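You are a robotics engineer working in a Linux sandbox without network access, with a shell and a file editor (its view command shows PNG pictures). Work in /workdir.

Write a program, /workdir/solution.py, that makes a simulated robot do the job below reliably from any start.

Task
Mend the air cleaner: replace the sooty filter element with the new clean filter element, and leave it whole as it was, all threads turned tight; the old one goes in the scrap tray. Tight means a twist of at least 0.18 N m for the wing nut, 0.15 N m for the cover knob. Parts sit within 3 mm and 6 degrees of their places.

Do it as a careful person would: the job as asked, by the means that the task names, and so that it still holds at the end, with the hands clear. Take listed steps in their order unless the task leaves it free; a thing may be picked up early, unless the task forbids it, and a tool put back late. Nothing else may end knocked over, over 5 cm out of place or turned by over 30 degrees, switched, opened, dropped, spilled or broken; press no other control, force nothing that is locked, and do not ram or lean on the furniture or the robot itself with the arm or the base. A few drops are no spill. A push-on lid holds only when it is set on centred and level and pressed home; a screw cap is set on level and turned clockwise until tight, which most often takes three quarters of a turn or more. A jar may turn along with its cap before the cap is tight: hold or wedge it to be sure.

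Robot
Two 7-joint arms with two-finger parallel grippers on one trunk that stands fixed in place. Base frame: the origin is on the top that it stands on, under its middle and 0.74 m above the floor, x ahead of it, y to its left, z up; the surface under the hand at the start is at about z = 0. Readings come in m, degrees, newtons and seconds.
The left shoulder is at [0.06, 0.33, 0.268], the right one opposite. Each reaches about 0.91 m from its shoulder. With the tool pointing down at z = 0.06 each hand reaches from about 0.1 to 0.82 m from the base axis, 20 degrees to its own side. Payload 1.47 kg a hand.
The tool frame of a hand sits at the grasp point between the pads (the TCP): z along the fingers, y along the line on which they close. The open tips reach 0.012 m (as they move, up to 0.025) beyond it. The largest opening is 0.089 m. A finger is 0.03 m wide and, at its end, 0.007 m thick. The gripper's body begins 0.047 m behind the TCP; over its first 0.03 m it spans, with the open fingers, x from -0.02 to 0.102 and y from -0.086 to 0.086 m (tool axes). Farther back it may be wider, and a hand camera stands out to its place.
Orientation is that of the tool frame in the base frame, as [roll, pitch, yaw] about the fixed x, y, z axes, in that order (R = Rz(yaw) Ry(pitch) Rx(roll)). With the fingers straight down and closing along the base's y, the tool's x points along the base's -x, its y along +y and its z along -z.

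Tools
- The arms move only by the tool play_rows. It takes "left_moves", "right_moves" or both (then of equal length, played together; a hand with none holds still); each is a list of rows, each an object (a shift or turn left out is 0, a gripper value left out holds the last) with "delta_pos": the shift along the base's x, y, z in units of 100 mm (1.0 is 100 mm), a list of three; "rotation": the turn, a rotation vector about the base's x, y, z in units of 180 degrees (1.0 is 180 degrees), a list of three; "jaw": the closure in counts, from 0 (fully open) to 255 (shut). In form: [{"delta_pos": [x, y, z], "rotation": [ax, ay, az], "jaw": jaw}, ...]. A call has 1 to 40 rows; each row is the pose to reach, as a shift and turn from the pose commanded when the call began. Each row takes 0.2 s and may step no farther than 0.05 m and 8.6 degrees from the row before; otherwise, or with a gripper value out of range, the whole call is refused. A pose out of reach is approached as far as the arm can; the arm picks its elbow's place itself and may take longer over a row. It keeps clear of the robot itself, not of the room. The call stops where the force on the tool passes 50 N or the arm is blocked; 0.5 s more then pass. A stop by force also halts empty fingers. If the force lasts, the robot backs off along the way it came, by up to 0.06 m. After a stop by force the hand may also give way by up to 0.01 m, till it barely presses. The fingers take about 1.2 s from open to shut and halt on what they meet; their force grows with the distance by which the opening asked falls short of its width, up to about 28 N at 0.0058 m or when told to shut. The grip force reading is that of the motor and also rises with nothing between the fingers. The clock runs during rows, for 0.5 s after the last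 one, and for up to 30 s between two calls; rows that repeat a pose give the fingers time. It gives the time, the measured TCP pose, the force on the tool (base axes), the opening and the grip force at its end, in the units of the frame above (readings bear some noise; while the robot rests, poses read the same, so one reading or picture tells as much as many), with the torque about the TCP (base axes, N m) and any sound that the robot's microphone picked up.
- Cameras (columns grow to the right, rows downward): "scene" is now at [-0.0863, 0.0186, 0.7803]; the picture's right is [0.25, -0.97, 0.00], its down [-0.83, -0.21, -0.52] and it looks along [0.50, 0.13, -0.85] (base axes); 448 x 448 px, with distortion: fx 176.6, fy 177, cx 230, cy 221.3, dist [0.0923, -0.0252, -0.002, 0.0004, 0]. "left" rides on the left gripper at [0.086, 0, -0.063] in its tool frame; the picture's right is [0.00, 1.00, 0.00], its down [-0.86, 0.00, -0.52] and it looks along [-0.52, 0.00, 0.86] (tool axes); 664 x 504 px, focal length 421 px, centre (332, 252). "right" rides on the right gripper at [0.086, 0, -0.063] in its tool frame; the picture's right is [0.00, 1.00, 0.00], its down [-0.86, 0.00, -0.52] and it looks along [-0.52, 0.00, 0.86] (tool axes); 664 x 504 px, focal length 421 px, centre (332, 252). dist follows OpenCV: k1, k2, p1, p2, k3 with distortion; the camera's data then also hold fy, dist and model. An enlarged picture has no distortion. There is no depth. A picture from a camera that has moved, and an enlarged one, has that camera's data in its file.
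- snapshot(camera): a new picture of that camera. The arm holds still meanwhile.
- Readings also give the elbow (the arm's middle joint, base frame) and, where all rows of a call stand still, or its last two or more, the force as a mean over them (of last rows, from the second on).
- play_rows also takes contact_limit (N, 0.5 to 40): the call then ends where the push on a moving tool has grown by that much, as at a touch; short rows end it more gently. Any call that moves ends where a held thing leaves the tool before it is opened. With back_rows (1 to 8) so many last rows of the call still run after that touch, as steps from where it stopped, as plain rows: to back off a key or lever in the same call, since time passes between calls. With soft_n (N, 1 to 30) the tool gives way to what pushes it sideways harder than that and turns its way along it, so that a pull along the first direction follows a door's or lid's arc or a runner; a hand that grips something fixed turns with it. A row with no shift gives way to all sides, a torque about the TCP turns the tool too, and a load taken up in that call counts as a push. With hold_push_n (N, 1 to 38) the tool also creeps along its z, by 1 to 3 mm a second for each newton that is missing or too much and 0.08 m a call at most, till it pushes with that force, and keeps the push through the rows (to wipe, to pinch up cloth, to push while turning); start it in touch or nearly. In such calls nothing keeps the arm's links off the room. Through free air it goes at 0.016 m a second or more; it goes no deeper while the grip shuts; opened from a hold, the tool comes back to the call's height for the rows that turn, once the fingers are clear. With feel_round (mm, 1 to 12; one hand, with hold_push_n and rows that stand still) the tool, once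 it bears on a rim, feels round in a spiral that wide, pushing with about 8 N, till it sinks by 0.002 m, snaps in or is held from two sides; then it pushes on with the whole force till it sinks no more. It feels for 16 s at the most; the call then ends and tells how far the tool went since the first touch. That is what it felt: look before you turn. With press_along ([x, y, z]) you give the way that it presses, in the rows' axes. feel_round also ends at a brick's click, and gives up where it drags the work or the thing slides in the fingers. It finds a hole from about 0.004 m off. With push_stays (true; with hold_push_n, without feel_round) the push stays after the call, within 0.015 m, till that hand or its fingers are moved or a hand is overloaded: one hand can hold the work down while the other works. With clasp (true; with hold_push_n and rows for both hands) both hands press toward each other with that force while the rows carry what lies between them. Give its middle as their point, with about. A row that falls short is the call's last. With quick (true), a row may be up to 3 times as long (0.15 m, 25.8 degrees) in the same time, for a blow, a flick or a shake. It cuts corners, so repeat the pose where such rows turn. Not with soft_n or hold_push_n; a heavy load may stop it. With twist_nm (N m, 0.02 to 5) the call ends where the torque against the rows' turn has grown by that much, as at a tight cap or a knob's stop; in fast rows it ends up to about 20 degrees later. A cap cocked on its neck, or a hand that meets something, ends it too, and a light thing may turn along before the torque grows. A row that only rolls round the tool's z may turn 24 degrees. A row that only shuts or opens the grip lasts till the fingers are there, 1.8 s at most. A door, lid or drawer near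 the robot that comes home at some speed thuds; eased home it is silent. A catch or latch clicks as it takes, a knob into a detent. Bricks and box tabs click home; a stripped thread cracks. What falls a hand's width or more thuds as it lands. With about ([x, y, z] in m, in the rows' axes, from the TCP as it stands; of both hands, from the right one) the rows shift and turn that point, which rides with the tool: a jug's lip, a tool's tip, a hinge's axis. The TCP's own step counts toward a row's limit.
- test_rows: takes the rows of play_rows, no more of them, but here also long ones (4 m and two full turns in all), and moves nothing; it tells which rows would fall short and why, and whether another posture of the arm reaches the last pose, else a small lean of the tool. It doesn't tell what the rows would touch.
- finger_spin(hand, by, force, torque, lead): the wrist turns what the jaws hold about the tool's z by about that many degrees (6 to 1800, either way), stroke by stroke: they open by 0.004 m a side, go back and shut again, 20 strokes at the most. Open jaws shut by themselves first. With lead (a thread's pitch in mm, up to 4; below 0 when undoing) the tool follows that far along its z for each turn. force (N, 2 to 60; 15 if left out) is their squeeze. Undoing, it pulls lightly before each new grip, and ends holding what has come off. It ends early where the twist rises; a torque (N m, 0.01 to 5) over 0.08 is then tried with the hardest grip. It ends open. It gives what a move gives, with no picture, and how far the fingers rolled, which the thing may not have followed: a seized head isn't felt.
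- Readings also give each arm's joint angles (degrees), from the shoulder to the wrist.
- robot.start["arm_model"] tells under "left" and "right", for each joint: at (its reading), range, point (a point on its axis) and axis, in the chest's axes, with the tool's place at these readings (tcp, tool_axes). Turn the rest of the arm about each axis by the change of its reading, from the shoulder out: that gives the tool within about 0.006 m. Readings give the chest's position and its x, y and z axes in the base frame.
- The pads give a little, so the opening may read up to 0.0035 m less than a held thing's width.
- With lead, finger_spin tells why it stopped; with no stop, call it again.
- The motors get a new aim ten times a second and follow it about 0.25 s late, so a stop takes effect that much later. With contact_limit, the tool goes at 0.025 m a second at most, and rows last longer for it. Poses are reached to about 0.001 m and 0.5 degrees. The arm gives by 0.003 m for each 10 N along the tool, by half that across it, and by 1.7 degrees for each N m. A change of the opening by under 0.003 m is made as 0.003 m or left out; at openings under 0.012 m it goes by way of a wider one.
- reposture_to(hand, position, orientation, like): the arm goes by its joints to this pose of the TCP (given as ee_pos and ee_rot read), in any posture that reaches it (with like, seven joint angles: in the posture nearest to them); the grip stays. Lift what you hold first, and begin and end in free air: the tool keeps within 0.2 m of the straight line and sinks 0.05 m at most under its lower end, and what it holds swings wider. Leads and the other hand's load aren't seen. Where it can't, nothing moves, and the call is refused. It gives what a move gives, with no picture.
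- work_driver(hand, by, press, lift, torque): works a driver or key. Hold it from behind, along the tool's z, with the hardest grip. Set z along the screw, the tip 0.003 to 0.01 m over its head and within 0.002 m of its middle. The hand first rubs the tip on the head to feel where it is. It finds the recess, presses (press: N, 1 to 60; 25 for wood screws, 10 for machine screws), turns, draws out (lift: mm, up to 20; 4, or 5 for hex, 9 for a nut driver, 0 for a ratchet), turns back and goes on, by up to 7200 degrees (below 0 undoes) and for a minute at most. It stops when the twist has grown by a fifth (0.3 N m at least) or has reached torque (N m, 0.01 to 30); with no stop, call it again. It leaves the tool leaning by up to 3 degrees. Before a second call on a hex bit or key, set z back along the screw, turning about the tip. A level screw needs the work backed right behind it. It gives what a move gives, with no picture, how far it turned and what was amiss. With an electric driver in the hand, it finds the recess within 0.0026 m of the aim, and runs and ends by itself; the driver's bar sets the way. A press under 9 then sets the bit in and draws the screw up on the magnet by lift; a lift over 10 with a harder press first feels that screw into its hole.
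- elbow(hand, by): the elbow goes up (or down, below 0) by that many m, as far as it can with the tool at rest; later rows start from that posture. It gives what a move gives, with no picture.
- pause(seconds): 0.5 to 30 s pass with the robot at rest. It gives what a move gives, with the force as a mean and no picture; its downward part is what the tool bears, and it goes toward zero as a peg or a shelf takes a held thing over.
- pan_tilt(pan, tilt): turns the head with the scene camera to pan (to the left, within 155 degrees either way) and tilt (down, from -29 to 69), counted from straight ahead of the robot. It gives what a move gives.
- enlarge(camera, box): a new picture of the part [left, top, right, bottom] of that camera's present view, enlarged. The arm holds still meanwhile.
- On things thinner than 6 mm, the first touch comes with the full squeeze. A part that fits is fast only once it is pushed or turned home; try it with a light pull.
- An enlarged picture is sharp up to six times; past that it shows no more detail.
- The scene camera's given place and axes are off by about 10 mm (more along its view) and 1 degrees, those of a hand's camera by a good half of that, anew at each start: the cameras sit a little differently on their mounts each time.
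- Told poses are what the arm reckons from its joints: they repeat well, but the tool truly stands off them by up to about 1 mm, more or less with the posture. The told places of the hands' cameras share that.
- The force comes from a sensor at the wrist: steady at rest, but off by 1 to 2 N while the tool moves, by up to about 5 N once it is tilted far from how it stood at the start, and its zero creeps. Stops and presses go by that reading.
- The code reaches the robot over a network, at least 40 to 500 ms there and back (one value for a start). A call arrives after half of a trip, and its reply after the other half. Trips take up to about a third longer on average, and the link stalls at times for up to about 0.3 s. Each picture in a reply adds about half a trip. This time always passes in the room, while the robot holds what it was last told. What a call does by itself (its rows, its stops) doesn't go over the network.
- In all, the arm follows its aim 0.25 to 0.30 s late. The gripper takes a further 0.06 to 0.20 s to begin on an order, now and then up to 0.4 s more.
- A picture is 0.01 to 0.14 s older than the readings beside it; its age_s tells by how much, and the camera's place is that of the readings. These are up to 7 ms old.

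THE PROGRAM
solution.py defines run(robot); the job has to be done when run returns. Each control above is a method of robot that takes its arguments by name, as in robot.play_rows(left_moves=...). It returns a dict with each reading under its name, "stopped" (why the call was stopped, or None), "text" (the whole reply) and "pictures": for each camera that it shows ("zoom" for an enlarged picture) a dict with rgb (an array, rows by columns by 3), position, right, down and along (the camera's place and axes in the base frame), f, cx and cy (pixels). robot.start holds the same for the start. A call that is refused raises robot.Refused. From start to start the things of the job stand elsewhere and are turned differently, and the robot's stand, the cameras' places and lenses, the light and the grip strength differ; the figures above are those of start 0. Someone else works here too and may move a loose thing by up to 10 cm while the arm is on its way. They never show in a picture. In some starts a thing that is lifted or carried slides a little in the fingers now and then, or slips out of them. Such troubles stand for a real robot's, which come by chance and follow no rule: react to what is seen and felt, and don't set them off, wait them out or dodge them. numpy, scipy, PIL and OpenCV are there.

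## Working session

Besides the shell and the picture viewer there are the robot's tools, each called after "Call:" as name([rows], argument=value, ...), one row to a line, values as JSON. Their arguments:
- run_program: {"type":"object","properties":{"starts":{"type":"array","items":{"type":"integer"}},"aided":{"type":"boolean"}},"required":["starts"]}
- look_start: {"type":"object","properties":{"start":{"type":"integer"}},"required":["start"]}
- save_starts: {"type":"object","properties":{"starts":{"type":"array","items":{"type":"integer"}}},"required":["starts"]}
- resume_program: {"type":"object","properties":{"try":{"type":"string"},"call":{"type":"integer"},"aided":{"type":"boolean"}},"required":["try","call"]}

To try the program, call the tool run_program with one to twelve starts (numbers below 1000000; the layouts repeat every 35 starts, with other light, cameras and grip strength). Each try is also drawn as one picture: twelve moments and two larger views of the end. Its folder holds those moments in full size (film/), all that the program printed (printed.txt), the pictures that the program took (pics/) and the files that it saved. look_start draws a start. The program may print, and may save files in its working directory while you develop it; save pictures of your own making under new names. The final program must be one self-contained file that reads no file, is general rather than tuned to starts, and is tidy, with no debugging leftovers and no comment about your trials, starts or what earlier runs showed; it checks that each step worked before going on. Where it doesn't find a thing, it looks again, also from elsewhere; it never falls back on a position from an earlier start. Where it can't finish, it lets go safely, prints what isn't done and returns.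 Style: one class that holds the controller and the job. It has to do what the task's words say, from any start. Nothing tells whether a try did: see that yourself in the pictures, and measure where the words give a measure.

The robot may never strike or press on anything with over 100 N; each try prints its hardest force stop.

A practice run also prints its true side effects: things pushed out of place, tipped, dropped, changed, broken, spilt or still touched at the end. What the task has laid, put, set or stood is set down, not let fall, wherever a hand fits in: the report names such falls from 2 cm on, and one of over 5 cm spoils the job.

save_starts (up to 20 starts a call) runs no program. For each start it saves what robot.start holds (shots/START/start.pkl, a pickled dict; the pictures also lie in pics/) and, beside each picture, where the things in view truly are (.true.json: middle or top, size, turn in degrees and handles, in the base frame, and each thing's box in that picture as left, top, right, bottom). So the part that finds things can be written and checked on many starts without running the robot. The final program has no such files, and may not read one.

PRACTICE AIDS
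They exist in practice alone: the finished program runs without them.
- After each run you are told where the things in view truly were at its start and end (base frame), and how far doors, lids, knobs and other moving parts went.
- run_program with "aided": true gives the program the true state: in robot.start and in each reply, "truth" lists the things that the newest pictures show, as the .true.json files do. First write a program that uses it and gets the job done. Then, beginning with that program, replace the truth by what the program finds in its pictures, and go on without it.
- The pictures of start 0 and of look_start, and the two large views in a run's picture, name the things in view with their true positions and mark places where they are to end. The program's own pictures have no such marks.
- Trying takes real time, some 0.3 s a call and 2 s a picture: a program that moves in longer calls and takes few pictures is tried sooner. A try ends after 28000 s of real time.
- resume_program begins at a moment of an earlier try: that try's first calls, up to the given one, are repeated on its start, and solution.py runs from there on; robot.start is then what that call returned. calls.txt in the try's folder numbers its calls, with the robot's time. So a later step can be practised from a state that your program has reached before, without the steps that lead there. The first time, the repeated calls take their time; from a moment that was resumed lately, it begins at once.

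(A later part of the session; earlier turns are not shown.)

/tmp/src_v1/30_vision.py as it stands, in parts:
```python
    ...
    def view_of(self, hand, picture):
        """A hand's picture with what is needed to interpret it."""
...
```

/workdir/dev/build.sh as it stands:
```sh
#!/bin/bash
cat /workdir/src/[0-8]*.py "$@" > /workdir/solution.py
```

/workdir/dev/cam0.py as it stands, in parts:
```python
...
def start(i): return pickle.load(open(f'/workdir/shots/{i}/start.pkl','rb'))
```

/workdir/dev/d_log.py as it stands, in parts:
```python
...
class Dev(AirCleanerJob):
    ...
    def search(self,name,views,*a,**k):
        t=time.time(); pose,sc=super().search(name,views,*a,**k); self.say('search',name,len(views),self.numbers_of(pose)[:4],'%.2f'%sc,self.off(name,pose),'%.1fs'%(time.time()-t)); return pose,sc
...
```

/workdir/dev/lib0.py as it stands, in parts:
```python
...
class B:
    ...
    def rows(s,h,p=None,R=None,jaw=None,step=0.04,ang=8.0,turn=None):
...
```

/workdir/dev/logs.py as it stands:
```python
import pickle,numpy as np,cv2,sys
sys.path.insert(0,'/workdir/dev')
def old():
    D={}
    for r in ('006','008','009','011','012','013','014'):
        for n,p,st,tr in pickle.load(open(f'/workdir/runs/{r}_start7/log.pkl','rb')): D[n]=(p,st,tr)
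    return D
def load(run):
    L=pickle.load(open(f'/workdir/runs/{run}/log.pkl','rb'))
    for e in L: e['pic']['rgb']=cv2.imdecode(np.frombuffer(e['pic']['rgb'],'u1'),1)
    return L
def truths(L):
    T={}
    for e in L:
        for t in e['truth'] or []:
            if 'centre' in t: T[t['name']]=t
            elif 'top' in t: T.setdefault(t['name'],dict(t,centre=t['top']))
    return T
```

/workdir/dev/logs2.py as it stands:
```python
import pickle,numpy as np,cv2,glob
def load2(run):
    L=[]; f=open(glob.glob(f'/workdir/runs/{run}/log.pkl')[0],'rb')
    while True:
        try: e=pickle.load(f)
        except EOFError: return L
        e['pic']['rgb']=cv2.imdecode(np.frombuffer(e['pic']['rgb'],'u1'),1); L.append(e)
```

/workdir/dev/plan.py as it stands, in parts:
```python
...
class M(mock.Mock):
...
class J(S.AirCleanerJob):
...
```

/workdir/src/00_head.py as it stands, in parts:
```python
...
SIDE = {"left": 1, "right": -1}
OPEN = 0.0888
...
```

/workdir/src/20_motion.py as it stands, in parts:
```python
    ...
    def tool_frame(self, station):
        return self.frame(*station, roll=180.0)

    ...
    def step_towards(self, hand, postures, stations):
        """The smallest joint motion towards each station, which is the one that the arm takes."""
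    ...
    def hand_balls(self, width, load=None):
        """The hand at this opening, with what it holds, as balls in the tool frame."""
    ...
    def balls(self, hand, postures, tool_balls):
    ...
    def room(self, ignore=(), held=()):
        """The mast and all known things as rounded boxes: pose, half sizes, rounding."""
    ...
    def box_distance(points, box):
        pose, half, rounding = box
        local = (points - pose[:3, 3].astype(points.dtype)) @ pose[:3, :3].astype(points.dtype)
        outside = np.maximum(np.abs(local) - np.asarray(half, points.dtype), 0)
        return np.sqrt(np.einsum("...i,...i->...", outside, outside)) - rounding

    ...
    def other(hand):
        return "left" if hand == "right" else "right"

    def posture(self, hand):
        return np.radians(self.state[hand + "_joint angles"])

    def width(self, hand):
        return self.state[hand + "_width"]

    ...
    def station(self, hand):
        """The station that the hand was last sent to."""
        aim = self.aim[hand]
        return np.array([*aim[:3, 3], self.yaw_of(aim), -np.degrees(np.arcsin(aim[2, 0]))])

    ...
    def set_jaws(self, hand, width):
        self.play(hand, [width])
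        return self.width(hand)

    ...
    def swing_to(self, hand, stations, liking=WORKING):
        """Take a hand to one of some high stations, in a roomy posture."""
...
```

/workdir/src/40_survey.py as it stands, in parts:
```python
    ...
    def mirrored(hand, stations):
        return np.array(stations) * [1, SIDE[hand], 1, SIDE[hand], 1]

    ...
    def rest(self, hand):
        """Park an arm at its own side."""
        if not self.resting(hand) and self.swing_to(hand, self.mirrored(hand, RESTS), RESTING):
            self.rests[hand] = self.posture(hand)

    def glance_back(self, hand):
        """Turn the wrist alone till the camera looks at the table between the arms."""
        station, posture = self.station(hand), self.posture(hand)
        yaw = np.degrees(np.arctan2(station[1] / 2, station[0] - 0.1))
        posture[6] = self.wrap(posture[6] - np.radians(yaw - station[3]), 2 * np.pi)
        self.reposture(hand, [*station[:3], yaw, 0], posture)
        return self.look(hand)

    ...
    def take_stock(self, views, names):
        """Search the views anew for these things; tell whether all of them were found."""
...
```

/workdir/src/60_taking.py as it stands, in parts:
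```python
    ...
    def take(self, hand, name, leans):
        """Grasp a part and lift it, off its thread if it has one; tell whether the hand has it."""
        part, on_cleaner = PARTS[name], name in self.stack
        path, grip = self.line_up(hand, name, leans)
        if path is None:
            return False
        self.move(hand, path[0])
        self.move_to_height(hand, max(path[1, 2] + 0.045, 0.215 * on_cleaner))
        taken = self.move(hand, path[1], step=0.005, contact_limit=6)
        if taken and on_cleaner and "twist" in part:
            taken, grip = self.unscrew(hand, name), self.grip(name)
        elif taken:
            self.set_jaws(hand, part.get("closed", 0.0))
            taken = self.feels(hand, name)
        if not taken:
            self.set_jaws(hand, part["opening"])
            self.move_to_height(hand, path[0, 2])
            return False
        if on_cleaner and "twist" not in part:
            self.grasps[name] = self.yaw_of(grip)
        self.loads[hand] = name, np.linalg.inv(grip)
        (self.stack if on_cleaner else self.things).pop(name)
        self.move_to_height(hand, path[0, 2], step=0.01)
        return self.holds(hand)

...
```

```bash
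cd /workdir; cat > dev/show.py <<'EOF'
#!/usr/bin/env python3
"""show.py RUN FROM TO [q] [pattern]"""
import sys,re,glob
run=glob.glob('/workdir/runs/%s*/out.txt'%sys.argv[1]) if '_' not in sys.argv[1] else ['/workdir/runs/%s/out.txt'%sys.argv[1].replace('_','_start')]
a,b=int(sys.argv[2]),int(sys.argv[3]); opts=sys.argv[4:]; pat=[o for o in opts if o!='q']
for l in open(run[0]):
    m=re.match(r'\[(\d+) ',l)
    if m and not a<=int(m[1])<=b: continue
    if 'q' not in opts: l=re.sub(r' q \[[^]]*\]','',l)
    if pat and m and not re.search(pat[0],l): continue
    l=re.sub(r' +',' ',l).replace('[ ','[').replace(' ]',']').replace("contact_limit","cl").replace("(right hand)","").replace("(left hand)","").replace('approached as far as the arm can','').replace('the force on the tool changed by as much as was asked','TOUCH').replace('the torque grew by the amount asked','TWIST')
    l=re.sub(r'; the commanded pose is now the measured one[^|]*','',l)
    print(l.rstrip()[:250])
EOF
chmod +x dev/show.py; dev/show.py 025_57 458 660 | grep -v "play r 11 \|play r 8 {'twist_nm': 0.12} .* Tz [-0-9.]*$" | head -70; dev/show.py 025_35 1 305 q 'repo|REFUSED|reach' | head -30
```

```text
[458 839] play r 1 [0.3995 0.18 0.1691 17.2] w 0.015 24.8 F [1.3 0.9 0.2] Tz 0.44
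[461 842] play r 1 [0.3995 0.1801 0.1691 12.2] w 0.015 24.7 F [0.7 -0.2 -0.4] Tz 0.45
[468 849] play r 1 [0.3995 0.1801 0.1692 7.5] w 0.015 25.1 F [2.4 1.9 -1.4] Tz 0.48
[475 856] play r 1 [0.3995 0.1801 0.1693 2.3] w 0.015 24.9 F [-0.8 -1.7 2.1] Tz 0.65
[482 865] play r 1 [0.3995 0.1801 0.1693 1.6] w 0.0496 0.0 F [0.2 0. 0.2] Tz 0.0
[483 866] play r 2 [0.3994 0.1801 0.1944 1.6] w 0.0496 0.0 F [0.6 -0.1 0.2] Tz 0.0
[484 866] play r 1 [0.3988 0.1795 0.2318 1.6] w 0.0496 0.0 F [-0.4 -0.5 0.4] Tz -0.01
[486 868] look 43 right [0.3989 0.1796 0.2322 1.6 -0.2]
[486 868] measure cleaner shift [0.1 -0.3 -0.2 -0. 0. 0.] merit 0.90 err [-81.9 370.4 -0. 45.1] 0.2s
[486 868] measure nut shift [-0.2 -0. -0.7 -68. 0. 0.] merit 0.56 err [-0.9 0.1 -0.7 -0.5] 0.2s
[487 869] play r 2 [0.3993 0.18 0.2918 1.6] w 0.0496 0.0 F [0.3 -0.1 -0.3] Tz 0.0
[488 873] play r 10 [0.4808 -0.1888 0.292 -45.2] w 0.0496 0.1 F [0.1 0.1 0.2] Tz -0.01
[489 874] play r 4 [0.4808 -0.1892 0.1719 -45.2] w 0.0496 0.0 F [0.1 -0.3 0.5] Tz 0.0
[489 874] approach right 8 -> 6 5.0s
[490 876] play r 1 [0.4805 -0.1899 0.172 -45.2] w 0.0748 0.0 F [0. -0.2 0.4] Tz 0.01
[492 877] look 44 right [0.4803 -0.1897 0.172 -45.2 0.2]
[492 877] measure cover shift [-0.1 -0.1 -0.1 0. 0. 0.] merit 0.82 err [-0.9 -0. -0.1 0.1] 0.4s
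[493 879] play r 1 [0.4803 -0.1897 0.172 -45.2] w 0.0748 0.1 F [0.2 -0.2 0.3] Tz 0.0
[494 879] play r 1 [0.4806 -0.1895 0.1362 -44.7] w 0.0748 0.1 F [0.3 0. 0.2] Tz 0.01
[495 882] play r 10 {'cl': 6} [0.48 -0.1901 0.0908 -44.7] w 0.0748 0.0 F [0.1 -0.1 0.7] Tz -0.01
[496 884] play r 1 [0.4806 -0.1893 0.0911 -44.7] w 0.0537 24.6 F [0.4 -0.2 0.3] Tz 0.0
[497 886] play r 8 [0.4802 -0.19 0.1715 -44.7] w 0.0537 24.5 F [0. 0. -0.4] Tz -0.01
[498 888] play r 4 [0.4805 -0.1902 0.3033 -44.7] w 0.0537 24.4 F [0.5 -0.1 -0.8] Tz -0.01
[499 891] play r 10 [0.3999 0.1806 0.3043 0.2] w 0.0537 25.2 F [0.2 -0.4 -0.3] Tz -0.01
[499 891] approach right 2 -> 0 5.8s
[501 892] look 45 right [0.4 0.1806 0.3042 0.2 0.1]
[501 892] measure cover shift [0.5 -0.1 1. -0.2 -0.1 -0.] merit 0.77 err [-0.5 0.6 0.2 -0.] 2.3s
[501 892] measure cleaner shift [0.5 0.2 -0.1 -0. 0. 0.] merit 0.84 err [-2.1 0.9 -0. 0.1] 0.1s
[502 896] play r 1 [0.3978 0.1802 0.3035 0.2] w 0.0537 24.7 F [0.1 -0.2 -0.2] Tz 0.0
[503 897] play r 1 [0.3983 0.1802 0.2741 0.2] w 0.0537 24.9 F [0.2 -0.4 -0.3] Tz -0.01
[504 902] play r 25 {'cl': 4} [0.3982 0.1805 0.1746 0.2] w 0.0537 24.8 F [0.1 -0.2 -0.3] Tz -0.01
[505 904] play r 6 {'cl': 3} [0.3985 0.1808 0.1687 0.2] w 0.0537 24.5 F [0.1 -0.3 1.] Tz 0.0 stopped in row 6 : TOUCH; the commanded pose now lies on the row's line, as far along as the tool got
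[506 906] play r 1 [0.3985 0.1807 0.1687 0.2] w 0.0748 0.0 F [0.2 -0.2 0.4] Tz 0.0
[507 907] play r 2 [0.3976 0.1805 0.1936 0.2] w 0.0745 0.1 F [0.4 -0.1 0.3] Tz -0.01
[508 908] play r 1 [0.3979 0.1804 0.2314 0.2] w 0.0748 0.1 F [-0.1 -0.2 0.4] Tz 0.0
[510 909] look 46 right [0.3974 0.1803 0.2315 0.2 -0.]
[510 909] measure cleaner shift [-0.7 0.1 -0.4 0. 0. 0.] merit 0.91 err [-0.2 -0.8 -0. 0.1] 0.2s
[510 909] measure cover shift [0.6 0.4 -0.4 0. -0.2 -0.1] merit 0.85 err [-0.6 -0.3 -0.4 0.1] 0.3s
[511 913] play r 8 [0.5704 -0.0787 0.2313 45.2] w 0.0745 0.1 F [0.1 0. 0.4] Tz -0.01
[512 915] play r 4 [0.5702 -0.0777 0.1074 45.1] w 0.0748 0.0 F [0.5 -0.3 0.1] Tz 0.0
[512 915] approach right 6 -> 0 3.7s
[513 917] play r 1 [0.5703 -0.0791 0.108 45.2] w 0.0456 0.1 F [0.2 0. 0.3] Tz -0.01
[515 918] look 47 right [0.5703 -0.0789 0.108 45.2 -0.1]
[515 918] measure knob shift [-0. 0. -0.2 0.1 0. 0.] merit 0.85 err [-1. 0.6 -0.2 0.4] 0.3s
[516 919] play r 1 [0.5706 -0.0789 0.1068 45.7] w 0.0456 0.0 F [0.1 -0.1 0.5] Tz -0.01
[517 920] play r 1 [0.5702 -0.0797 0.0725 45.6] w 0.0456 0.0 F [0.2 0.1 0.4] Tz -0.01
[518 923] play r 9 {'cl': 6} [0.5699 -0.0794 0.0275 45.6] w 0.0456 0.1 F [0.3 -0.2 0.4] Tz -0.01
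[519 924] play r 1 [0.5699 -0.0795 0.0275 45.7] w 0.0309 25.1 F [0.3 -0.3 0.5] Tz -0.01
[520 927] play r 8 [0.5704 -0.08 0.1072 45.7] w 0.0309 24.8 F [0.1 -0.1 0.2] Tz 0.0
[521 928] play r 4 [0.5702 -0.0803 0.2393 45.6] w 0.0309 25.0 F [0. -0.5 0.3] Tz -0.02
[522 930] play r 8 [0.3997 0.1802 0.2394 105.1] w 0.0309 24.3 F [0.3 -0.1 0.4] Tz 0.0
[522 930] approach right 24 -> 1 5.8s
[524 932] look 48 right [0.3987 0.1802 0.2391 105.1 0.2]
[524 932] measure knob shift [-0.4 -0.1 -1. -0.2 0.3 0.] merit 0.73 err [0. -0.3 -0.4 -0.1] 0.4s
[524 932] measure cleaner shift [0.4 -0.3 -0.3 0. 0. 0.] merit 0.83 err [0.1 -0.4 -0. 0.1] 0.1s
[525 933] play r 1 [0.3991 0.1811 0.2401 105.1] w 0.0309 24.6 F [0.2 -0.3 0.3] Tz -0.01
[526 934] play r 1 [0.399 0.1805 0.2158 105.1] w 0.0309 24.8 F [0.3 -0.2 0.2] Tz 0.0
[527 935] play r 3 {'cl': 4} [0.3988 0.1805 0.2056 105.1] w 0.0309 24.9 F [0.2 -0.1 0.3] Tz -0.02
[528 937] play r 6 {'cl': 3} [0.3996 0.1802 0.1994 105.1] w 0.0309 24.9 F [0.4 -0.7 0.7] Tz -0.02 stopped in row 5 : TOUCH; the commanded pose now lies on the row's line, as far along as the tool got
[535 949] play r 25 [0.3997 0.1803 0.199 -74.7] w 0.0309 24.6 F [1.1 -3.8 0.6] Tz 0.01
[536 950] play r 1 [0.3996 0.1803 0.199 -74.7] w 0.0309 24.5 F [2.7 -2.1 -4.] Tz 0.02
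[537 951] play r 1 [0.3997 0.1803 0.199 -74.7] w 0.0309 25.0 F [1.1 -3.8 0.6] Tz 0.01
[561 1032] play r 8 {'twist_nm': 0.12} [0.3994 0.1814 0.1954 93.6] w 0.0313 24.6 F [0.5 0.1 0.1] Tz -0.01 stopped in row 2 : TWIST
[562 1033] play r 1 [0.3995 0.1815 0.1954 88.7] w 0.0313 25.1 F [-1.7 -1.9 0.7] Tz 0.13
[565 1036] play r 1 [0.3997 0.1812 0.1955 84.] w 0.0313 24.9 F [0.7 -1. 0.2] Tz 0.13
[568 1039] play r 1 [0.3998 0.1812 0.1955 78.8] w 0.0313 25.0 F [2.2 1.1 0.1] Tz 0.15
[571 1042] play r 1 [0.3999 0.1811 0.1955 74.] w 0.0313 24.6 F [2.3 -0.2 0.2] Tz 0.21
[574 1045] play r 1 [0.4 0.1811 0.1954 68.9] w 0.0313 25.2 F [1.8 0.5 0.3] Tz 0.27
[577 1048] play r 1 [0.4001 0.1811 0.1954 63.9] w 0.0309 25.0 F [2.9 -1.4 0.2] Tz 0.33
[580 1051] play r 1 [0.4002 0.1811 0.1953 59.5] w 0.0309 24.6 F [5.2 -1.2 -0.1] Tz 0.36
[1 5] repo l 0 [0.2679 0.2857 0.4418 40.5] w 0.089 0.0 F [0. 0. -0.2] Tz 0.0 q [20 -45 -4 117 -3 107 57]
[4 10] repo r 0 [0.3169 0.0466 0.3956 6.] w 0.089 0.1 F [-0.1 0. -0.2] Tz 0.0 q [44 -3 11 92 1 90 49]
[7 17] repo l 0 [0.34 0.6403 0.46 60.1] w 0.089 0.1 F [-0.3 -0.3 -0.2] Tz 0.02 q [-145 21 117 84 -19 104 29]
[10 23] repo r 0 [0.3399 -0.6404 0.46 -59.9] w 0.089 0.0 F [0. 0.1 0.] Tz -0.01 q [-142 23 116 84 -21 105 30]
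[13 28] repo l 0 [0.5199 0.1404 0.4801 10.2] w 0.089 0.1 F [0. 0. -0.4] Tz 0.02 q [-6 18 42 54 -13 111 40]
[16 32] repo l 0 [0.1699 -0.0003 0.4793 90.1] w 0.089 0.2 F [0. 0. 0.] Tz 0.0 q [1 -31 44 92 22 110 138]
[19 37] repo l 0 [0.3398 0.6403 0.4598 60.] w 0.089 0.1 F [0. -0.1 -0.2] Tz 0.02 q [-143 22 116 84 -20 105 29]
[20 41] repo r 0 [0.5196 -0.1396 0.4806 -9.8] w 0.089 0.0 F [-0.2 0.4 0.] Tz 0.0 q [-2 17 36 55 -11 111 38]
[23 45] repo r 0 [0.1696 -0.0003 0.4801 -90.] w 0.089 0.0 F [-0.3 0.4 -0.1] Tz -0.01 q [17 -25 36 92 15 108 145]
[26 54] repo r 0 [0.3401 -0.6401 0.4608 -60.] w 0.089 0.0 F [-0.2 0.4 -0.2] Tz -0.01 q [-145 20 117 84 -18 104 28]
[27 61] repo r 0 [0.3 -0.5499 0.4599 -39.8] w 0.089 0.0 F [-0.2 0.4 -0.1] Tz 0.0 q [-43 -23 0 101 0 102 -3]
[274 513] repo r 0 [0.1764 0.1967 0.4007 78.3] w 0.04 26.8 F [-0.2 0.3 -1.1] Tz 0.02 q [74 16 5 69 -1 96 0]
[288 534] play r 18 [0.1149 0.1865 0.1991 29.1] w 0.0582 0.0 F [-0.4 0.5 -0.5] Tz 0.02 q [79 11 6 108 -1 61 56] right hand out of reach, : row 7 (row 7: the arm would meet the other arm; short by 0.003 m and 3.0 degrees)
[289 535] play r 12 [0.115 0.1865 0.1992 29.2] w 0.0582 0.0 F [-0.5 0.5 -0.4] Tz 0.02 q [79 11 6 108 -1 61 56] right hand out of reach, : row 1 (row 1: the arm would meet the other arm; short by 0.008 m and 7.0 degrees)
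[290 536] play r 12 [0.115 0.1865 0.1991 29.2] w 0.0582 0.1 F [-0.5 0.5 -0.4] Tz 0.02 q [79 11 6 108 -1 61 56] right hand out of reach, : row 1 (row 1: the arm would meet the other arm; short by 0.008 m and 7.0 degrees)
[291 536] play r 12 [0.115 0.1865 0.1991 29.2] w 0.0582 0.1 F [-0.4 0.5 -0.5] Tz 0.02 q [79 11 6 108 -1 61 56] right hand out of reach, : row 1 (row 1: the arm would meet the other arm; short by 0.008 m and 7.0 degrees)
[292 537] play r 12 [0.115 0.1865 0.1991 29.2] w 0.0582 0.0 F [-0.4 0.5 -0.5] Tz 0.02 q [79 11 6 108 -1 61 56] right hand out of reach, : row 1 (row 1: the arm would meet the other arm; short by 0.008 m and 7.0 degrees)
[293 538] play r 12 [0.115 0.1865 0.1991 29.2] w 0.0582 0.1 F [-0.4 0.6 -0.5] Tz 0.02 q [79 11 6 108 -1 61 56] right hand out of reach, : row 1 (row 1: the arm would meet the other arm; short by 0.008 m and 7.0 degrees)
[294 539] play r 12 [0.115 0.1865 0.1991 29.2] w 0.0582 0.0 F [-0.6 0.5 -0.5] Tz 0.02 q [79 11 6 108 -1 61 56] right hand out of reach, : row 1 (row 1: the arm would meet the other arm; short by 0.008 m and 7.0 degrees)
[295 540] play r 12 [0.115 0.1865 0.1991 29.2] w 0.0582 0.0 F [-0.5 0.6 -0.5] Tz 0.02 q [79 11 6 108 -1 61 56] right hand out of reach, : row 1 (row 1: the arm would meet the other arm; short by 0.008 m and 7.0 degrees)
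[296 541] play r 12 [0.115 0.1865 0.1991 29.2] w 0.0582 0.0 F [-0.4 0.5 -0.5] Tz 0.02 q [79 11 6 108 -1 61 56] right hand out of reach, : row 1 (row 1: the arm would meet the other arm; short by 0.008 m and 7.0 degrees)
[297 542] play r 12 [0.115 0.1865 0.1991 29.2] w 0.0582 0.1 F [-0.5 0.5 -0.5] Tz 0.02 q [79 11 6 108 -1 61 56] right hand out of reach, : row 1 (row 1: the arm would meet the other arm; short by 0.008 m and 7.0 degrees)
[298 543] play r 12 [0.115 0.1865 0.1991 29.2] w 0.0582 0.1 F [-0.5 0.4 -0.5] Tz 0.02 q [79 11 6 108 -1 61 56] right hand out of reach, : row 1 (row 1: the arm would meet the other arm; short by 0.008 m and 7.0 degrees)
[299 544] play r 12 [0.115 0.1865 0.1991 29.2] w 0.0582 0.1 F [-0.5 0.4 -0.6] Tz 0.02 q [79 11 6 108 -1 61 56] right hand out of reach, : row 1 (row 1: the arm would meet the other arm; short by 0.008 m and 7.0 degrees)
[300 545] play r 12 [0.115 0.1865 0.1991 29.2] w 0.0582 0.0 F [-0.5 0.6 -0.4] Tz 0.02 q [79 11 6 108 -1 61 56] right hand out of reach, : row 1 (row 1: the arm would meet the other arm; short by 0.008 m and 7.0 degrees)
[301 546] play r 12 [0.115 0.1865 0.1991 29.2] w 0.0582 0.0 F [-0.5 0.5 -0.5] Tz 0.02 q [79 11 6 108 -1 61 56] right hand out of reach, : row 1 (row 1: the arm would meet the other arm; short by 0.008 m and 7.0 degrees)
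[302 546] play r 12 [0.115 0.1865 0.1991 29.2] w 0.0582 0.1 F [-0.4 0.5 -0.5] Tz 0.02 q [79 11 6 108 -1 61 56] right hand out of reach, : row 1 (row 1: the arm would meet the other arm; short by 0.008 m and 7.0 degrees)
[303 547] play r 12 [0.115 0.1865 0.1991 29.2] w 0.0582 0.0 F [-0.4 0.5 -0.6] Tz 0.02 q [79 11 6 108 -1 61 56] right hand out of reach, : row 1 (row 1: the arm would meet the other arm; short by 0.008 m and 7.0 degrees)
[304 548] play r 12 [0.115 0.1865 0.1991 29.2] w 0.0582 0.0 F [-0.5 0.4 -0.5] Tz 0.02 q [79 11 6 108 -1 61 56] right hand out of reach, : row 1 (row 1: the arm would meet the other arm; short by 0.008 m and 7.0 degrees)
[305 549] play r 12 [0.115 0.1865 0.1991 29.2] w 0.0582 0.2 F [-0.4 0.6 -0.5] Tz 0.02 q [79 11 6 108 -1 61 56] right hand out of reach, : row 1 (row 1: the arm would meet the other arm; short by 0.008 m and 7.0 degrees)
```

View /workdir/runs/025_start35/film.png

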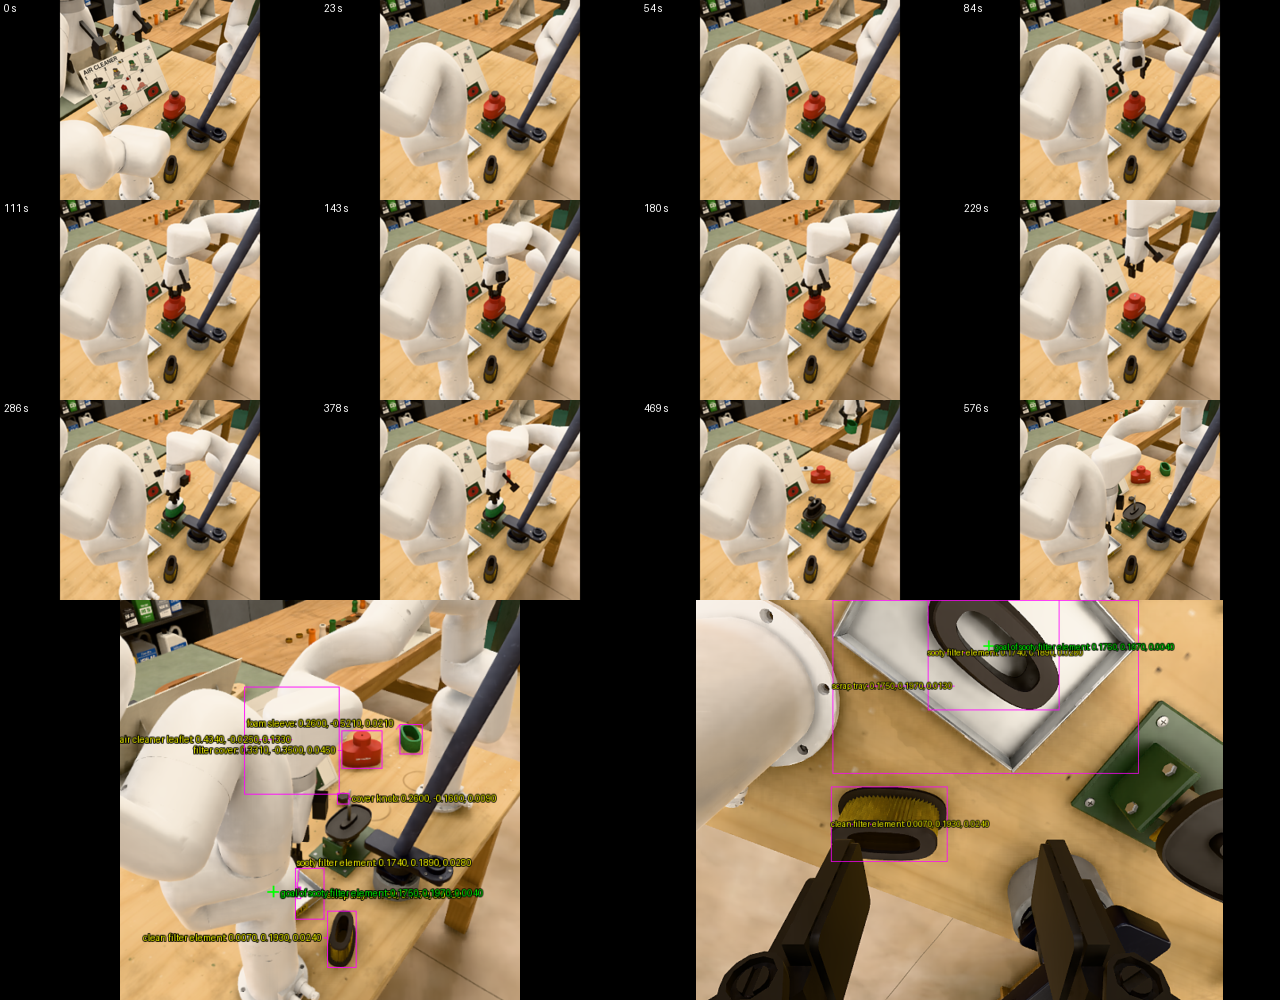

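```bash
cd /workdir; dev/show.py 025_57 580 660 | head -40; cat > dev/t12.py <<'EOF'
from plan import *
r=M(0); j=J(r); j.s=0; j.notes=[]; j.placed=[]; j.span=0
qr=np.radians([79,11,6,108,-1,61,56]); ql=np.radians([-143,22,116,84,-20,105,29])
c,rad,link=j.balls('right',qr[None],j.hand_balls(0.058)); c2,rad2,link2=j.balls('left',ql[None],j.hand_balls(0.0888))
g=np.linalg.norm(c[0][:,None]-c2[0][None],axis=2)-rad[:,None]-rad2
for f in np.argsort(g.ravel())[:10]:
    a,b=np.unravel_index(f,g.shape); print(a,link[a],b,link2[b],round(g[a,b]*1000),c[0,a],c2[0,b])
EOF
cd dev; python3 t12.py
```

```text
[580 1051] play r 1 [0.4002 0.1811 0.1953 59.5] w 0.0309 24.6 F [5.2 -1.2 -0.1] Tz 0.36
[583 1054] play r 1 [0.4002 0.1811 0.1954 54.5] w 0.0313 25.0 F [3.3 -1.2 0.3] Tz 0.49
[586 1057] play r 1 [0.4004 0.1812 0.1954 49.5] w 0.0313 25.1 F [4.1 -1.7 0.6] Tz 0.5
[593 1064] play r 1 [0.4005 0.1811 0.1953 44.7] w 0.0313 25.0 F [5.5 -1.3 -0.1] Tz 0.55
[596 1067] play r 1 [0.4007 0.1811 0.1953 39.7] w 0.0316 25.0 F [4. -1.7 0.4] Tz 0.63
[603 1075] play r 1 [0.4005 0.1807 0.1952 34.6] w 0.032 25.0 F [4.6 -1.4 0.1] Tz 0.57
[606 1078] play r 1 [0.4002 0.1804 0.195 29.5] w 0.0323 24.9 F [4.3 -1.8 0.1] Tz 0.5
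[609 1081] play r 1 [0.4003 0.1804 0.1949 24.3] w 0.0333 25.2 F [4.5 -1. -0.1] Tz 0.35
[612 1084] play r 1 [0.4003 0.1803 0.195 19.2] w 0.0333 25.1 F [2.2 -3.9 0.1] Tz 0.38
[615 1087] play r 1 [0.4004 0.1804 0.1949 14.] w 0.0333 25.0 F [2.8 -4. -0.1] Tz 0.28
[618 1090] play r 1 [0.4004 0.1802 0.1949 8.8] w 0.0333 25.1 F [2.9 -3. 0.] Tz 0.23
[621 1093] play r 1 [0.4001 0.1802 0.1948 4.1] w 0.0326 24.7 F [2.8 -3.1 0.2] Tz 0.19
[624 1096] play r 1 [0.3997 0.1801 0.1948 -1.1] w 0.032 24.9 F [2.3 -3.2 0.1] Tz 0.14
[627 1099] play r 1 [0.399 0.1801 0.1947 -5.6] w 0.032 25.0 F [2.4 -2.4 0.3] Tz 0.36
[630 1102] play r 1 [0.3995 0.18 0.1948 -10.8] w 0.0316 25.0 F [1.3 -4.3 0.] Tz 0.27
[633 1105] play r 1 [0.3994 0.1801 0.1948 -16.2] w 0.0316 24.5 F [0.5 -4.2 0.2] Tz 0.13
[636 1108] play r 1 [0.3991 0.1802 0.195 -21.4] w 0.0309 24.9 F [0.2 -4.9 0.] Tz 0.05
[639 1111] play r 1 [0.3996 0.1801 0.1952 -25.4] w 0.0303 25.2 F [1.4 -5.5 0.4] Tz 0.63
[642 1114] play r 1 [0.3993 0.1802 0.1951 -29.9] w 0.0309 24.9 F [0.8 -5.4 0.1] Tz 0.71
[649 1122] play r 1 [0.3997 0.1813 0.1961 -31.4] w 0.0462 0.0 F [0.4 -0.2 -0.1] Tz -0.02
[650 1123] play r 2 [0.3996 0.1807 0.2207 -31.5] w 0.0462 0.0 F [0.2 -0.3 0.] Tz -0.02
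[651 1124] play r 1 [0.3992 0.181 0.2321 -31.4] w 0.0462 0.0 F [0.3 -0.3 0.] Tz -0.02
[653 1125] look 49 right [0.3992 0.1811 0.2318 -31.4 0.3]
[653 1125] measure cleaner shift [-0.1 0. -0.1 -0. 0. 0.] merit 0.89 err [0.1 -0.5 -0. 0.1] 0.1s
[653 1125] measure knob shift [-0.1 0.1 -0.6 -11.2 0. 0.] merit 0.83 err [-1. 0.3 -0.6 -0.3] 0.1s
[654 1127] play r 4 [0.3991 0.1812 0.3703 -31.4] w 0.0462 0.1 F [-0.1 0.2 -0.6] Tz -0.01
[655 1128] play r 2 [0.3984 0.1813 0.3702 -31.3] w 0.0462 0.0 F [0.5 0. 0.3] Tz -0.02
[656 1133] repo r 0 [0.3401 -0.6398 0.4601 -60.2] w 0.0462 0.1 F [0.3 -0.1 -0.1] Tz -0.02
DONE
40 7 6 1 25 [0.077 0.243 0.263] [0.066 0.338 0.268]
40 7 5 1 34 [0.077 0.243 0.263] [0.06  0.33  0.208]
41 7 5 1 41 [0.089 0.221 0.219] [0.06  0.33  0.208]
30 7 6 1 47 [0.096 0.21  0.276] [0.066 0.338 0.268]
42 7 5 1 53 [0.099 0.221 0.19 ] [0.06  0.33  0.208]
32 7 6 1 54 [0.099 0.206 0.321] [0.066 0.338 0.268]
41 7 6 1 56 [0.089 0.221 0.219] [0.066 0.338 0.268]
43 7 5 1 57 [0.085 0.213 0.191] [0.06  0.33  0.208]
30 7 5 1 58 [0.096 0.21  0.276] [0.06  0.33  0.208]
42 7 3 0 58 [0.099 0.221 0.19 ] [0.06  0.33  0.153]
```

```bash
cd /workdir; cat > dev/d_x.py <<'EOF'
def rows_for(j,hand,steps):
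    origin=j.aim[hand]; rows=[]; last=np.zeros(3)
    for s in steps:
        pose=j.tool_frame(s); turn=Rotation.from_matrix(pose[:3,:3]@origin[:3,:3].T).as_rotvec()/np.pi
        if np.linalg.norm(turn-last)>1: turn*=1-2/np.linalg.norm(turn)
        last=turn; rows.append({"delta_pos":(10*(pose[:3,3]-origin[:3,3])).round(6).tolist(),"rotation":turn.round(6).tolist()})
    return rows
def run(robot):
    sys.stdout=open('out.txt','w',buffering=1)
    j=Dev(robot); rng=np.random.default_rng(1); out=[]
    views=[j.view_of(h,robot.start["pictures"][h]) for h in SIDE]+[j.glance_back(h) for h in SIDE]
    j.take_stock(views,("cleaner","leaflet"))
    for h in SIDE: j.rest(h)
    for hand in SIDE:
        j.rest(j.other(hand)); sg=SIDE[hand]
        for st,w,targets in (((0.17,-0.12,0.40,0,0),0.058,'other'),((0.17,-0.12,0.40,180,0),OPEN,'other'),((0.2,0.05,0.40,90,0),0.058,'mast'),((0.2,0.05,0.40,-90,0),0.03,'mast'),((0.2,0.15,0.40,0,0),0.058,'own'),((0.3,0.4,0.40,0,0),0.058,'own')):
            if not j.swing_to(hand,j.mirrored(hand,[st])): continue
            j.set_jaws(hand,w); here=j.station(hand)
            for i in range(32):
                c={'other':(0.06,-0.33*sg),'mast':(0,0),'own':(0.06,0.33*sg)}[targets]
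                z=rng.uniform(0.04,0.3); a=np.arctan2(here[1]-c[1],here[0]-c[0])+rng.uniform(-1,1)
                yaw=here[3]+rng.uniform(-100,100); R={'other':0.22,'mast':0.2,'own':0.27}[targets]
                mid=np.array([c[0]+R*np.cos(a),c[1]+R*np.sin(a),z,yaw,rng.choice([0,0,0,25,-25])]); end=mid.copy(); end[:2]-=np.array([np.cos(a),np.sin(a)])*0.18
                steps=list(np.linspace(here,mid,16)[1:])+list(np.linspace(mid,end,26)[1:])
                t=time.time()
                try: r=robot.test_rows(**{hand+'_moves':rows_for(j,hand,steps)})
                except robot.Refused as e: print('REF',e); continue
                out.append(dict(hand=hand,q=j.posture(hand),qo=j.posture(j.other(hand)),w=w,wo=j.width(j.other(hand)),here=here,steps=steps,text=r['text'],kind=targets))
                if i<2: print(round(time.time()-t,2),list(r),r['text'][:900])
            pickle.dump(out,open('probe.pkl','wb'))
EOF
dev/build.sh dev/d_log.py dev/d_x.py
```

```text
(no output)
```

Call:
run_program(starts=[35], aided=true)

```text
start 35: the program ran to its end; ended at 135 s after 417 calls; force stops 0; side effects: none; picture: runs/026_start35/film.png
truly, at the start (base frame, m): clean filter element middle [0.007, 0.193, 0.024], turned 116.0 degrees; filter cover middle [0.15, -0.03, 0.123], turned -90.0 degrees; cover knob middle [0.15, -0.03, 0.176], turned -90.0 degrees; air cleaner leaflet middle [0.434, -0.025, 0.133], turned -94.0 degrees; scrap tray middle [0.175, 0.197, 0.013], turned -99.0 degrees
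truly, at the end (base frame, m): clean filter element middle [0.007, 0.193, 0.024], turned 116.0 degrees; filter cover middle [0.15, -0.03, 0.123], turned -90.0 degrees; cover knob middle [0.15, -0.03, 0.176], turned -90.0 degrees; scrap tray top [0.175, 0.197, 0.004], turned -99.0 degrees
```

```bash
cd /workdir; grep -v "^\[" runs/026_start35/out.txt | cut -c1-700 | head -12; python3 - <<'EOF'
import pickle,re,collections
P=pickle.load(open('/workdir/runs/026_start35/probe.pkl','rb'))
c=collections.Counter()
for p in P:
    m=re.search(r'\(row (\d+): ([^;)]*)',p['text']); c[p['kind'],m[2] if m else None]+=1
print(c)
EOF
```

```text
1.48 ['stopped', 'text', 'left hand would fall short', 'truth', 'pictures'] left hand would fall short: row 13, 14, 15, 16, 17, 18, 19, 20, 21, 22, 28, 29, 30, 31, 32, 33, 34, 35, 36, 37, 38, 39, 40 (row 13: the arm would meet the robot's body; short by 0.009 m and 2.0 degrees; no clear posture reaches the last pose from here)
1.32 ['stopped', 'text', 'left hand would fall short', 'truth', 'pictures'] left hand would fall short: row 21, 22, 23, 24, 25, 26, 27, 28, 29, 30, 31, 32, 33, 34, 35, 36, 37, 38, 39, 40 (row 21: the arm would meet the other arm; short by 0.009 m and 0.0 degrees; no clear posture reaches the last pose from here)
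1.94 ['stopped', 'text', 'left hand would fall short', 'truth', 'pictures'] left hand would fall short: row 26, 27, 28, 29, 30, 31, 32, 33, 34, 35, 36, 37, 38, 39, 40 (row 26: the arm would meet the robot's body; short by 0.006 m and 0.0 degrees; no clear posture reaches the last pose from here)
2.17 ['stopped', 'text', 'left hand would fall short', 'truth', 'pictures'] left hand would fall short: row 24, 25, 26, 27, 28, 29, 30, 31, 32, 33, 34, 35, 36, 37, 38, 39, 40 (row 24: the arm would meet the other arm; short by 0.005 m and 0.0 degrees; no clear posture reaches the last pose from here)
0.99 ['stopped', 'text', 'left hand would fall short', 'truth', 'pictures'] left hand would fall short: row 35, 36, 37, 38, 39, 40 (row 35: the arm would meet the robot's body; short by 0.008 m and 0.0 degrees; no clear posture reaches the last pose from here)
1.19 ['stopped', 'text', 'left hand would fall short', 'truth', 'pictures'] left hand would fall short: row 31, 32, 33, 34, 35, 36, 37, 38, 39, 40 (row 31: the arm would meet the robot's body; short by 0.007 m and 0.0 degrees; no clear posture reaches the last pose from here)
1.8 ['stopped', 'text', 'every row is in reach', 'truth', 'pictures'] every row is in reach
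1.22 ['stopped', 'text', 'left hand would fall short', 'truth', 'pictures'] left hand would fall short: row 35, 36, 37, 38, 39, 40 (row 35: the arm would meet the robot's body; short by 0.004 m and 0.0 degrees; no clear posture reaches the last pose from here)
0.23 ['stopped', 'text', 'every row is in reach', 'truth', 'pictures'] every row is in reach
0.95 ['stopped', 'text', 'left hand would fall short', 'truth', 'pictures'] left hand would fall short: row 16, 17, 18, 19, 20, 21, 22, 23, 24, 25, 26, 27, 28, 29, 30, 31, 32, 33, 34, 35, 36, 37, 38, 39, 40 (row 16: joint 4 at its end (1 is at the shoulder); short by 0.005 m and 0.0 degrees; no clear posture reaches the last pose from here)
1.47 ['stopped', 'text', 'left hand would fall short', 'truth', 'pictures'] left hand would fall short: row 31, 32, 33, 34, 35, 36, 37, 38, 39, 40 (row 31: joint 2, 4 at its end (1 is at the shoulder); short by 0.009 m and 0.0 degrees; no clear posture reaches the last pose from here)
1.08 ['stopped', 'text', 'left hand would fall short', 'truth', 'pictures'] left hand would fall short: row 31, 32, 33, 34, 35, 36, 37, 38, 39, 40 (row 31: the arm would meet the robot's body; short by 0.006 m and 0.0 degrees; no clear posture reaches the last pose from here)
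Counter({('mast', "the arm would meet the robot's body"): 112, ('other', 'the arm would meet the other arm'): 95, ('own', "the arm would meet the robot's body"): 89, ('other', "the arm would meet the robot's body"): 28, ('own', 'joint 2, 4 at its end (1 is at the shoulder'): 22, ('mast', None): 13, ('own', None): 13, ('own', 'joint 4 at its end (1 is at the shoulder'): 4, ('other', 'joint 1, 7 at its end (1 is at the shoulder'): 2, ('other', 'the arm is stretched'): 2, ('mast', 'joint 2, 4 at its end (1 is at the shoulder'): 1, ('other', 'joint 7 at its end (1 is at the shoulder'): 1, ('mast', 'joint 2, 7 at its end (1 is at the shoulder'): 1, ('mast', 'joint 7 at its end (1 is at the shoulder'): 1})
```

```bash
cd /workdir/dev; cat > t13.py <<'EOF'
from plan import *
import re,collections
P=pickle.load(open('/workdir/runs/026_start35/probe.pkl','rb'))
r=M(0); j=J(r); j.s=0; j.notes=[]; j.placed=[]; j.span=0
NA=len(j.arms['left']['link'])
def pairs(hand,q,w,qo,wo):
    c,rad,link=j.balls(hand,q[None],j.hand_balls(w)); c=c[0]
    c2,rad2,link2=j.balls(j.other(hand),qo[None],j.hand_balls(wo)); c2=c2[0]
    out={}
    g=np.linalg.norm(c[:,None]-c2[None],axis=2)-rad[:,None]-rad2; g[link<2]=9
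    a,b=np.unravel_index(g.argmin(),g.shape); out['other']=(g[a,b],a,b)
    g=np.linalg.norm(c[:,None]-c[None],axis=2)-rad[:,None]-rad; g[link<5]=9; g[:,link>3]=9
    a,b=np.unravel_index(g.argmin(),g.shape); out['own']=(g[a,b],a,b)
    g=np.array([j.box_distance(c,bx)-rad for bx in j.room()[:len(S.MAST)]]).T; g[link<2]=9
    a,b=np.unravel_index(g.argmin(),g.shape); out['mast']=(g[a,b],a,b)
    return out
R=[]
for p in P:
    m=re.search(r'\(row (\d+): ([^;]*); short by ([\d.]+)',p['text'])
    n=int(m[1]) if m else 41
    q=p['q'][None]; track=[]
    for s in p['steps'][:n]:
        for _ in range(3): q,e=j.step_towards(p['hand'],q,np.array(s)[None])
        track.append(q[0])
    R.append(dict(p,n=n,why=m[2] if m else None,short=float(m[3]) if m else 0,track=track))
pickle.dump(R,open('/tmp/probe_tracks.pkl','wb'))
if __name__=='__main__':
    G=collections.defaultdict(list)
    for p in R:
        if not p['why'] or 'meet' not in p['why'] or p['n']<17: continue
        o=pairs(p['hand'],p['track'][-2],p['w'],p['qo'],p['wo']); o1=pairs(p['hand'],p['track'][-1],p['w'],p['qo'],p['wo'])
        k='other' if 'other arm' in p['why'] else min(('own','mast'),key=lambda k:o1[k][0])
        G[k,int(o1[k][1])-NA,int(o1[k][2])].append(round(o[k][0]*1000))
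    print(NA,j.arms['left']['link'])
    for k in sorted(G): print(k,sorted(G[k]))
EOF
OMP_NUM_THREADS=1 python3 t13.py
```

```text
29 [0 0 0 0 0 1 1 2 2 2 2 2 3 3 3 4 4 4 4 4 5 5 5 5 6 6 6 6 6]
('mast', -5, 2) [70]
('mast', -4, 2) [0, 4]
('mast', -3, 2) [-2, -1, 2]
('mast', 0, 1) [-21]
('mast', 1, 1) [-20, -17, -13, -10]
('mast', 2, 2) [-1, 5]
('mast', 4, 1) [86, 86, 97]
('mast', 4, 2) [-12, -10, -10, -8, -7, -4, -4, -4, -2, -2, -2, 0, 0, 1, 3, 3, 5, 12]
('mast', 6, 1) [75]
('mast', 6, 2) [-1, 7, 8, 9, 10]
('mast', 7, 0) [61]
('mast', 7, 1) [-21, -19, 80, 96]
('mast', 7, 2) [-4, -4, 1, 2, 3, 3, 3, 4, 6, 6]
('mast', 8, 1) [-20, -13, -8, 81]
('mast', 9, 0) [-24]
('mast', 9, 1) [-16, -16, -11, -10, -9, -8, 8]
('mast', 9, 2) [6, 6, 6, 6, 13]
('mast', 10, 0) [-16, -8, 85]
('mast', 10, 1) [-7]
('mast', 10, 2) [1, 2, 8]
('mast', 11, 0) [56, 87, 92]
('mast', 11, 1) [-13, 100]
('mast', 11, 2) [0, 1, 1, 4, 5, 5, 5, 6, 6, 7, 8]
('mast', 12, 0) [-6]
('mast', 12, 1) [-19, -18, -11, -9]
('mast', 13, 0) [0, 78]
('mast', 13, 1) [-16, 87]
('mast', 13, 2) [4, 5, 8, 8, 11, 34]
('mast', 14, 0) [-26, -5]
('mast', 14, 1) [-5]
('mast', 14, 2) [-1, 2, 7]
('other', -3, 6) [18, 20]
('other', -3, 7) [3]
('other', -3, 8) [-1]
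('other', -3, 11) [2]
('other', -3, 12) [12, 13, 16, 28]
('other', -2, 6) [13, 27]
('other', 2, 5) [16, 23]
('other', 4, 3) [14]
('other', 4, 5) [4, 8, 9, 10, 11, 15]
('other', 4, 6) [4, 6, 9, 13, 16, 19, 21, 23, 23, 30, 33]
('other', 4, 7) [2, 21]
('other', 4, 9) [14]
('other', 4, 10) [28]
('other', 4, 11) [22]
('other', 6, 3) [5, 17]
('other', 6, 5) [11, 13, 15]
('other', 6, 6) [6, 10, 26, 33, 34, 35]
('other', 6, 7) [-3, 1, 6, 9]
('other', 7, 3) [14]
('other', 7, 5) [6, 11, 12]
('other', 7, 6) [4, 9, 20, 27, 30]
('other', 7, 8) [8]
('other', 7, 11) [39]
('other', 8, 6) [29, 30]
('other', 9, 5) [29]
('other', 9, 6) [18, 32]
('other', 9, 7) [7]
('other', 10, 5) [10]
('other', 10, 6) [9, 19, 27, 32]
('other', 11, 5) [12, 15]
('other', 11, 6) [11, 22, 25, 33]
('other', 12, 5) [26]
('other', 12, 6) [11, 24, 30]
('other', 12, 7) [2, 9]
('other', 13, 5) [15]
('other', 13, 6) [12, 18]
('other', 13, 7) [4]
('other', 14, 3) [16]
('other', 14, 5) [16, 32]
('other', 14, 6) [31, 35]
('own', -9, 9) [-40, 71]
('own', -9, 14) [123, 123, 123, 123, 123, 123, 123, 123]
('own', -8, 8) [-35, -23]
('own', -5, 7) [-13, 3, 8]
('own', 0, 6) [25]
('own', 4, 5) [5, 5]
('own', 4, 6) [21]
('own', 6, 5) [19, 19, 22, 23, 26]
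('own', 6, 6) [8, 14]
('own', 6, 7) [0, 7, 8, 10, 11, 21]
('own', 7, 5) [12, 12, 13, 16, 17, 17, 17]
('own', 7, 6) [8, 8, 12, 18, 22, 26, 27, 30]
('own', 7, 7) [-25, -10, -3, -3, 22]
('own', 8, 6) [9, 10, 14, 20, 21]
('own', 8, 7) [6]
('own', 10, 6) [17, 17, 18]
('own', 10, 7) [-46]
('own', 11, 5) [8, 11, 11, 12]
('own', 11, 6) [10, 13, 15, 16, 18, 20, 22, 22, 22, 32]
('own', 11, 7) [3]
('own', 12, 5) [12]
('own', 12, 6) [3, 6, 10, 11]
('own', 12, 7) [-12]
('own', 13, 6) [26]
('own', 14, 0) [29]
('own', 14, 1) [31]
('own', 14, 3) [18]
('own', 14, 5) [17, 19]
('own', 14, 6) [14, 16, 24]
('own', 14, 7) [-22, 7]
```

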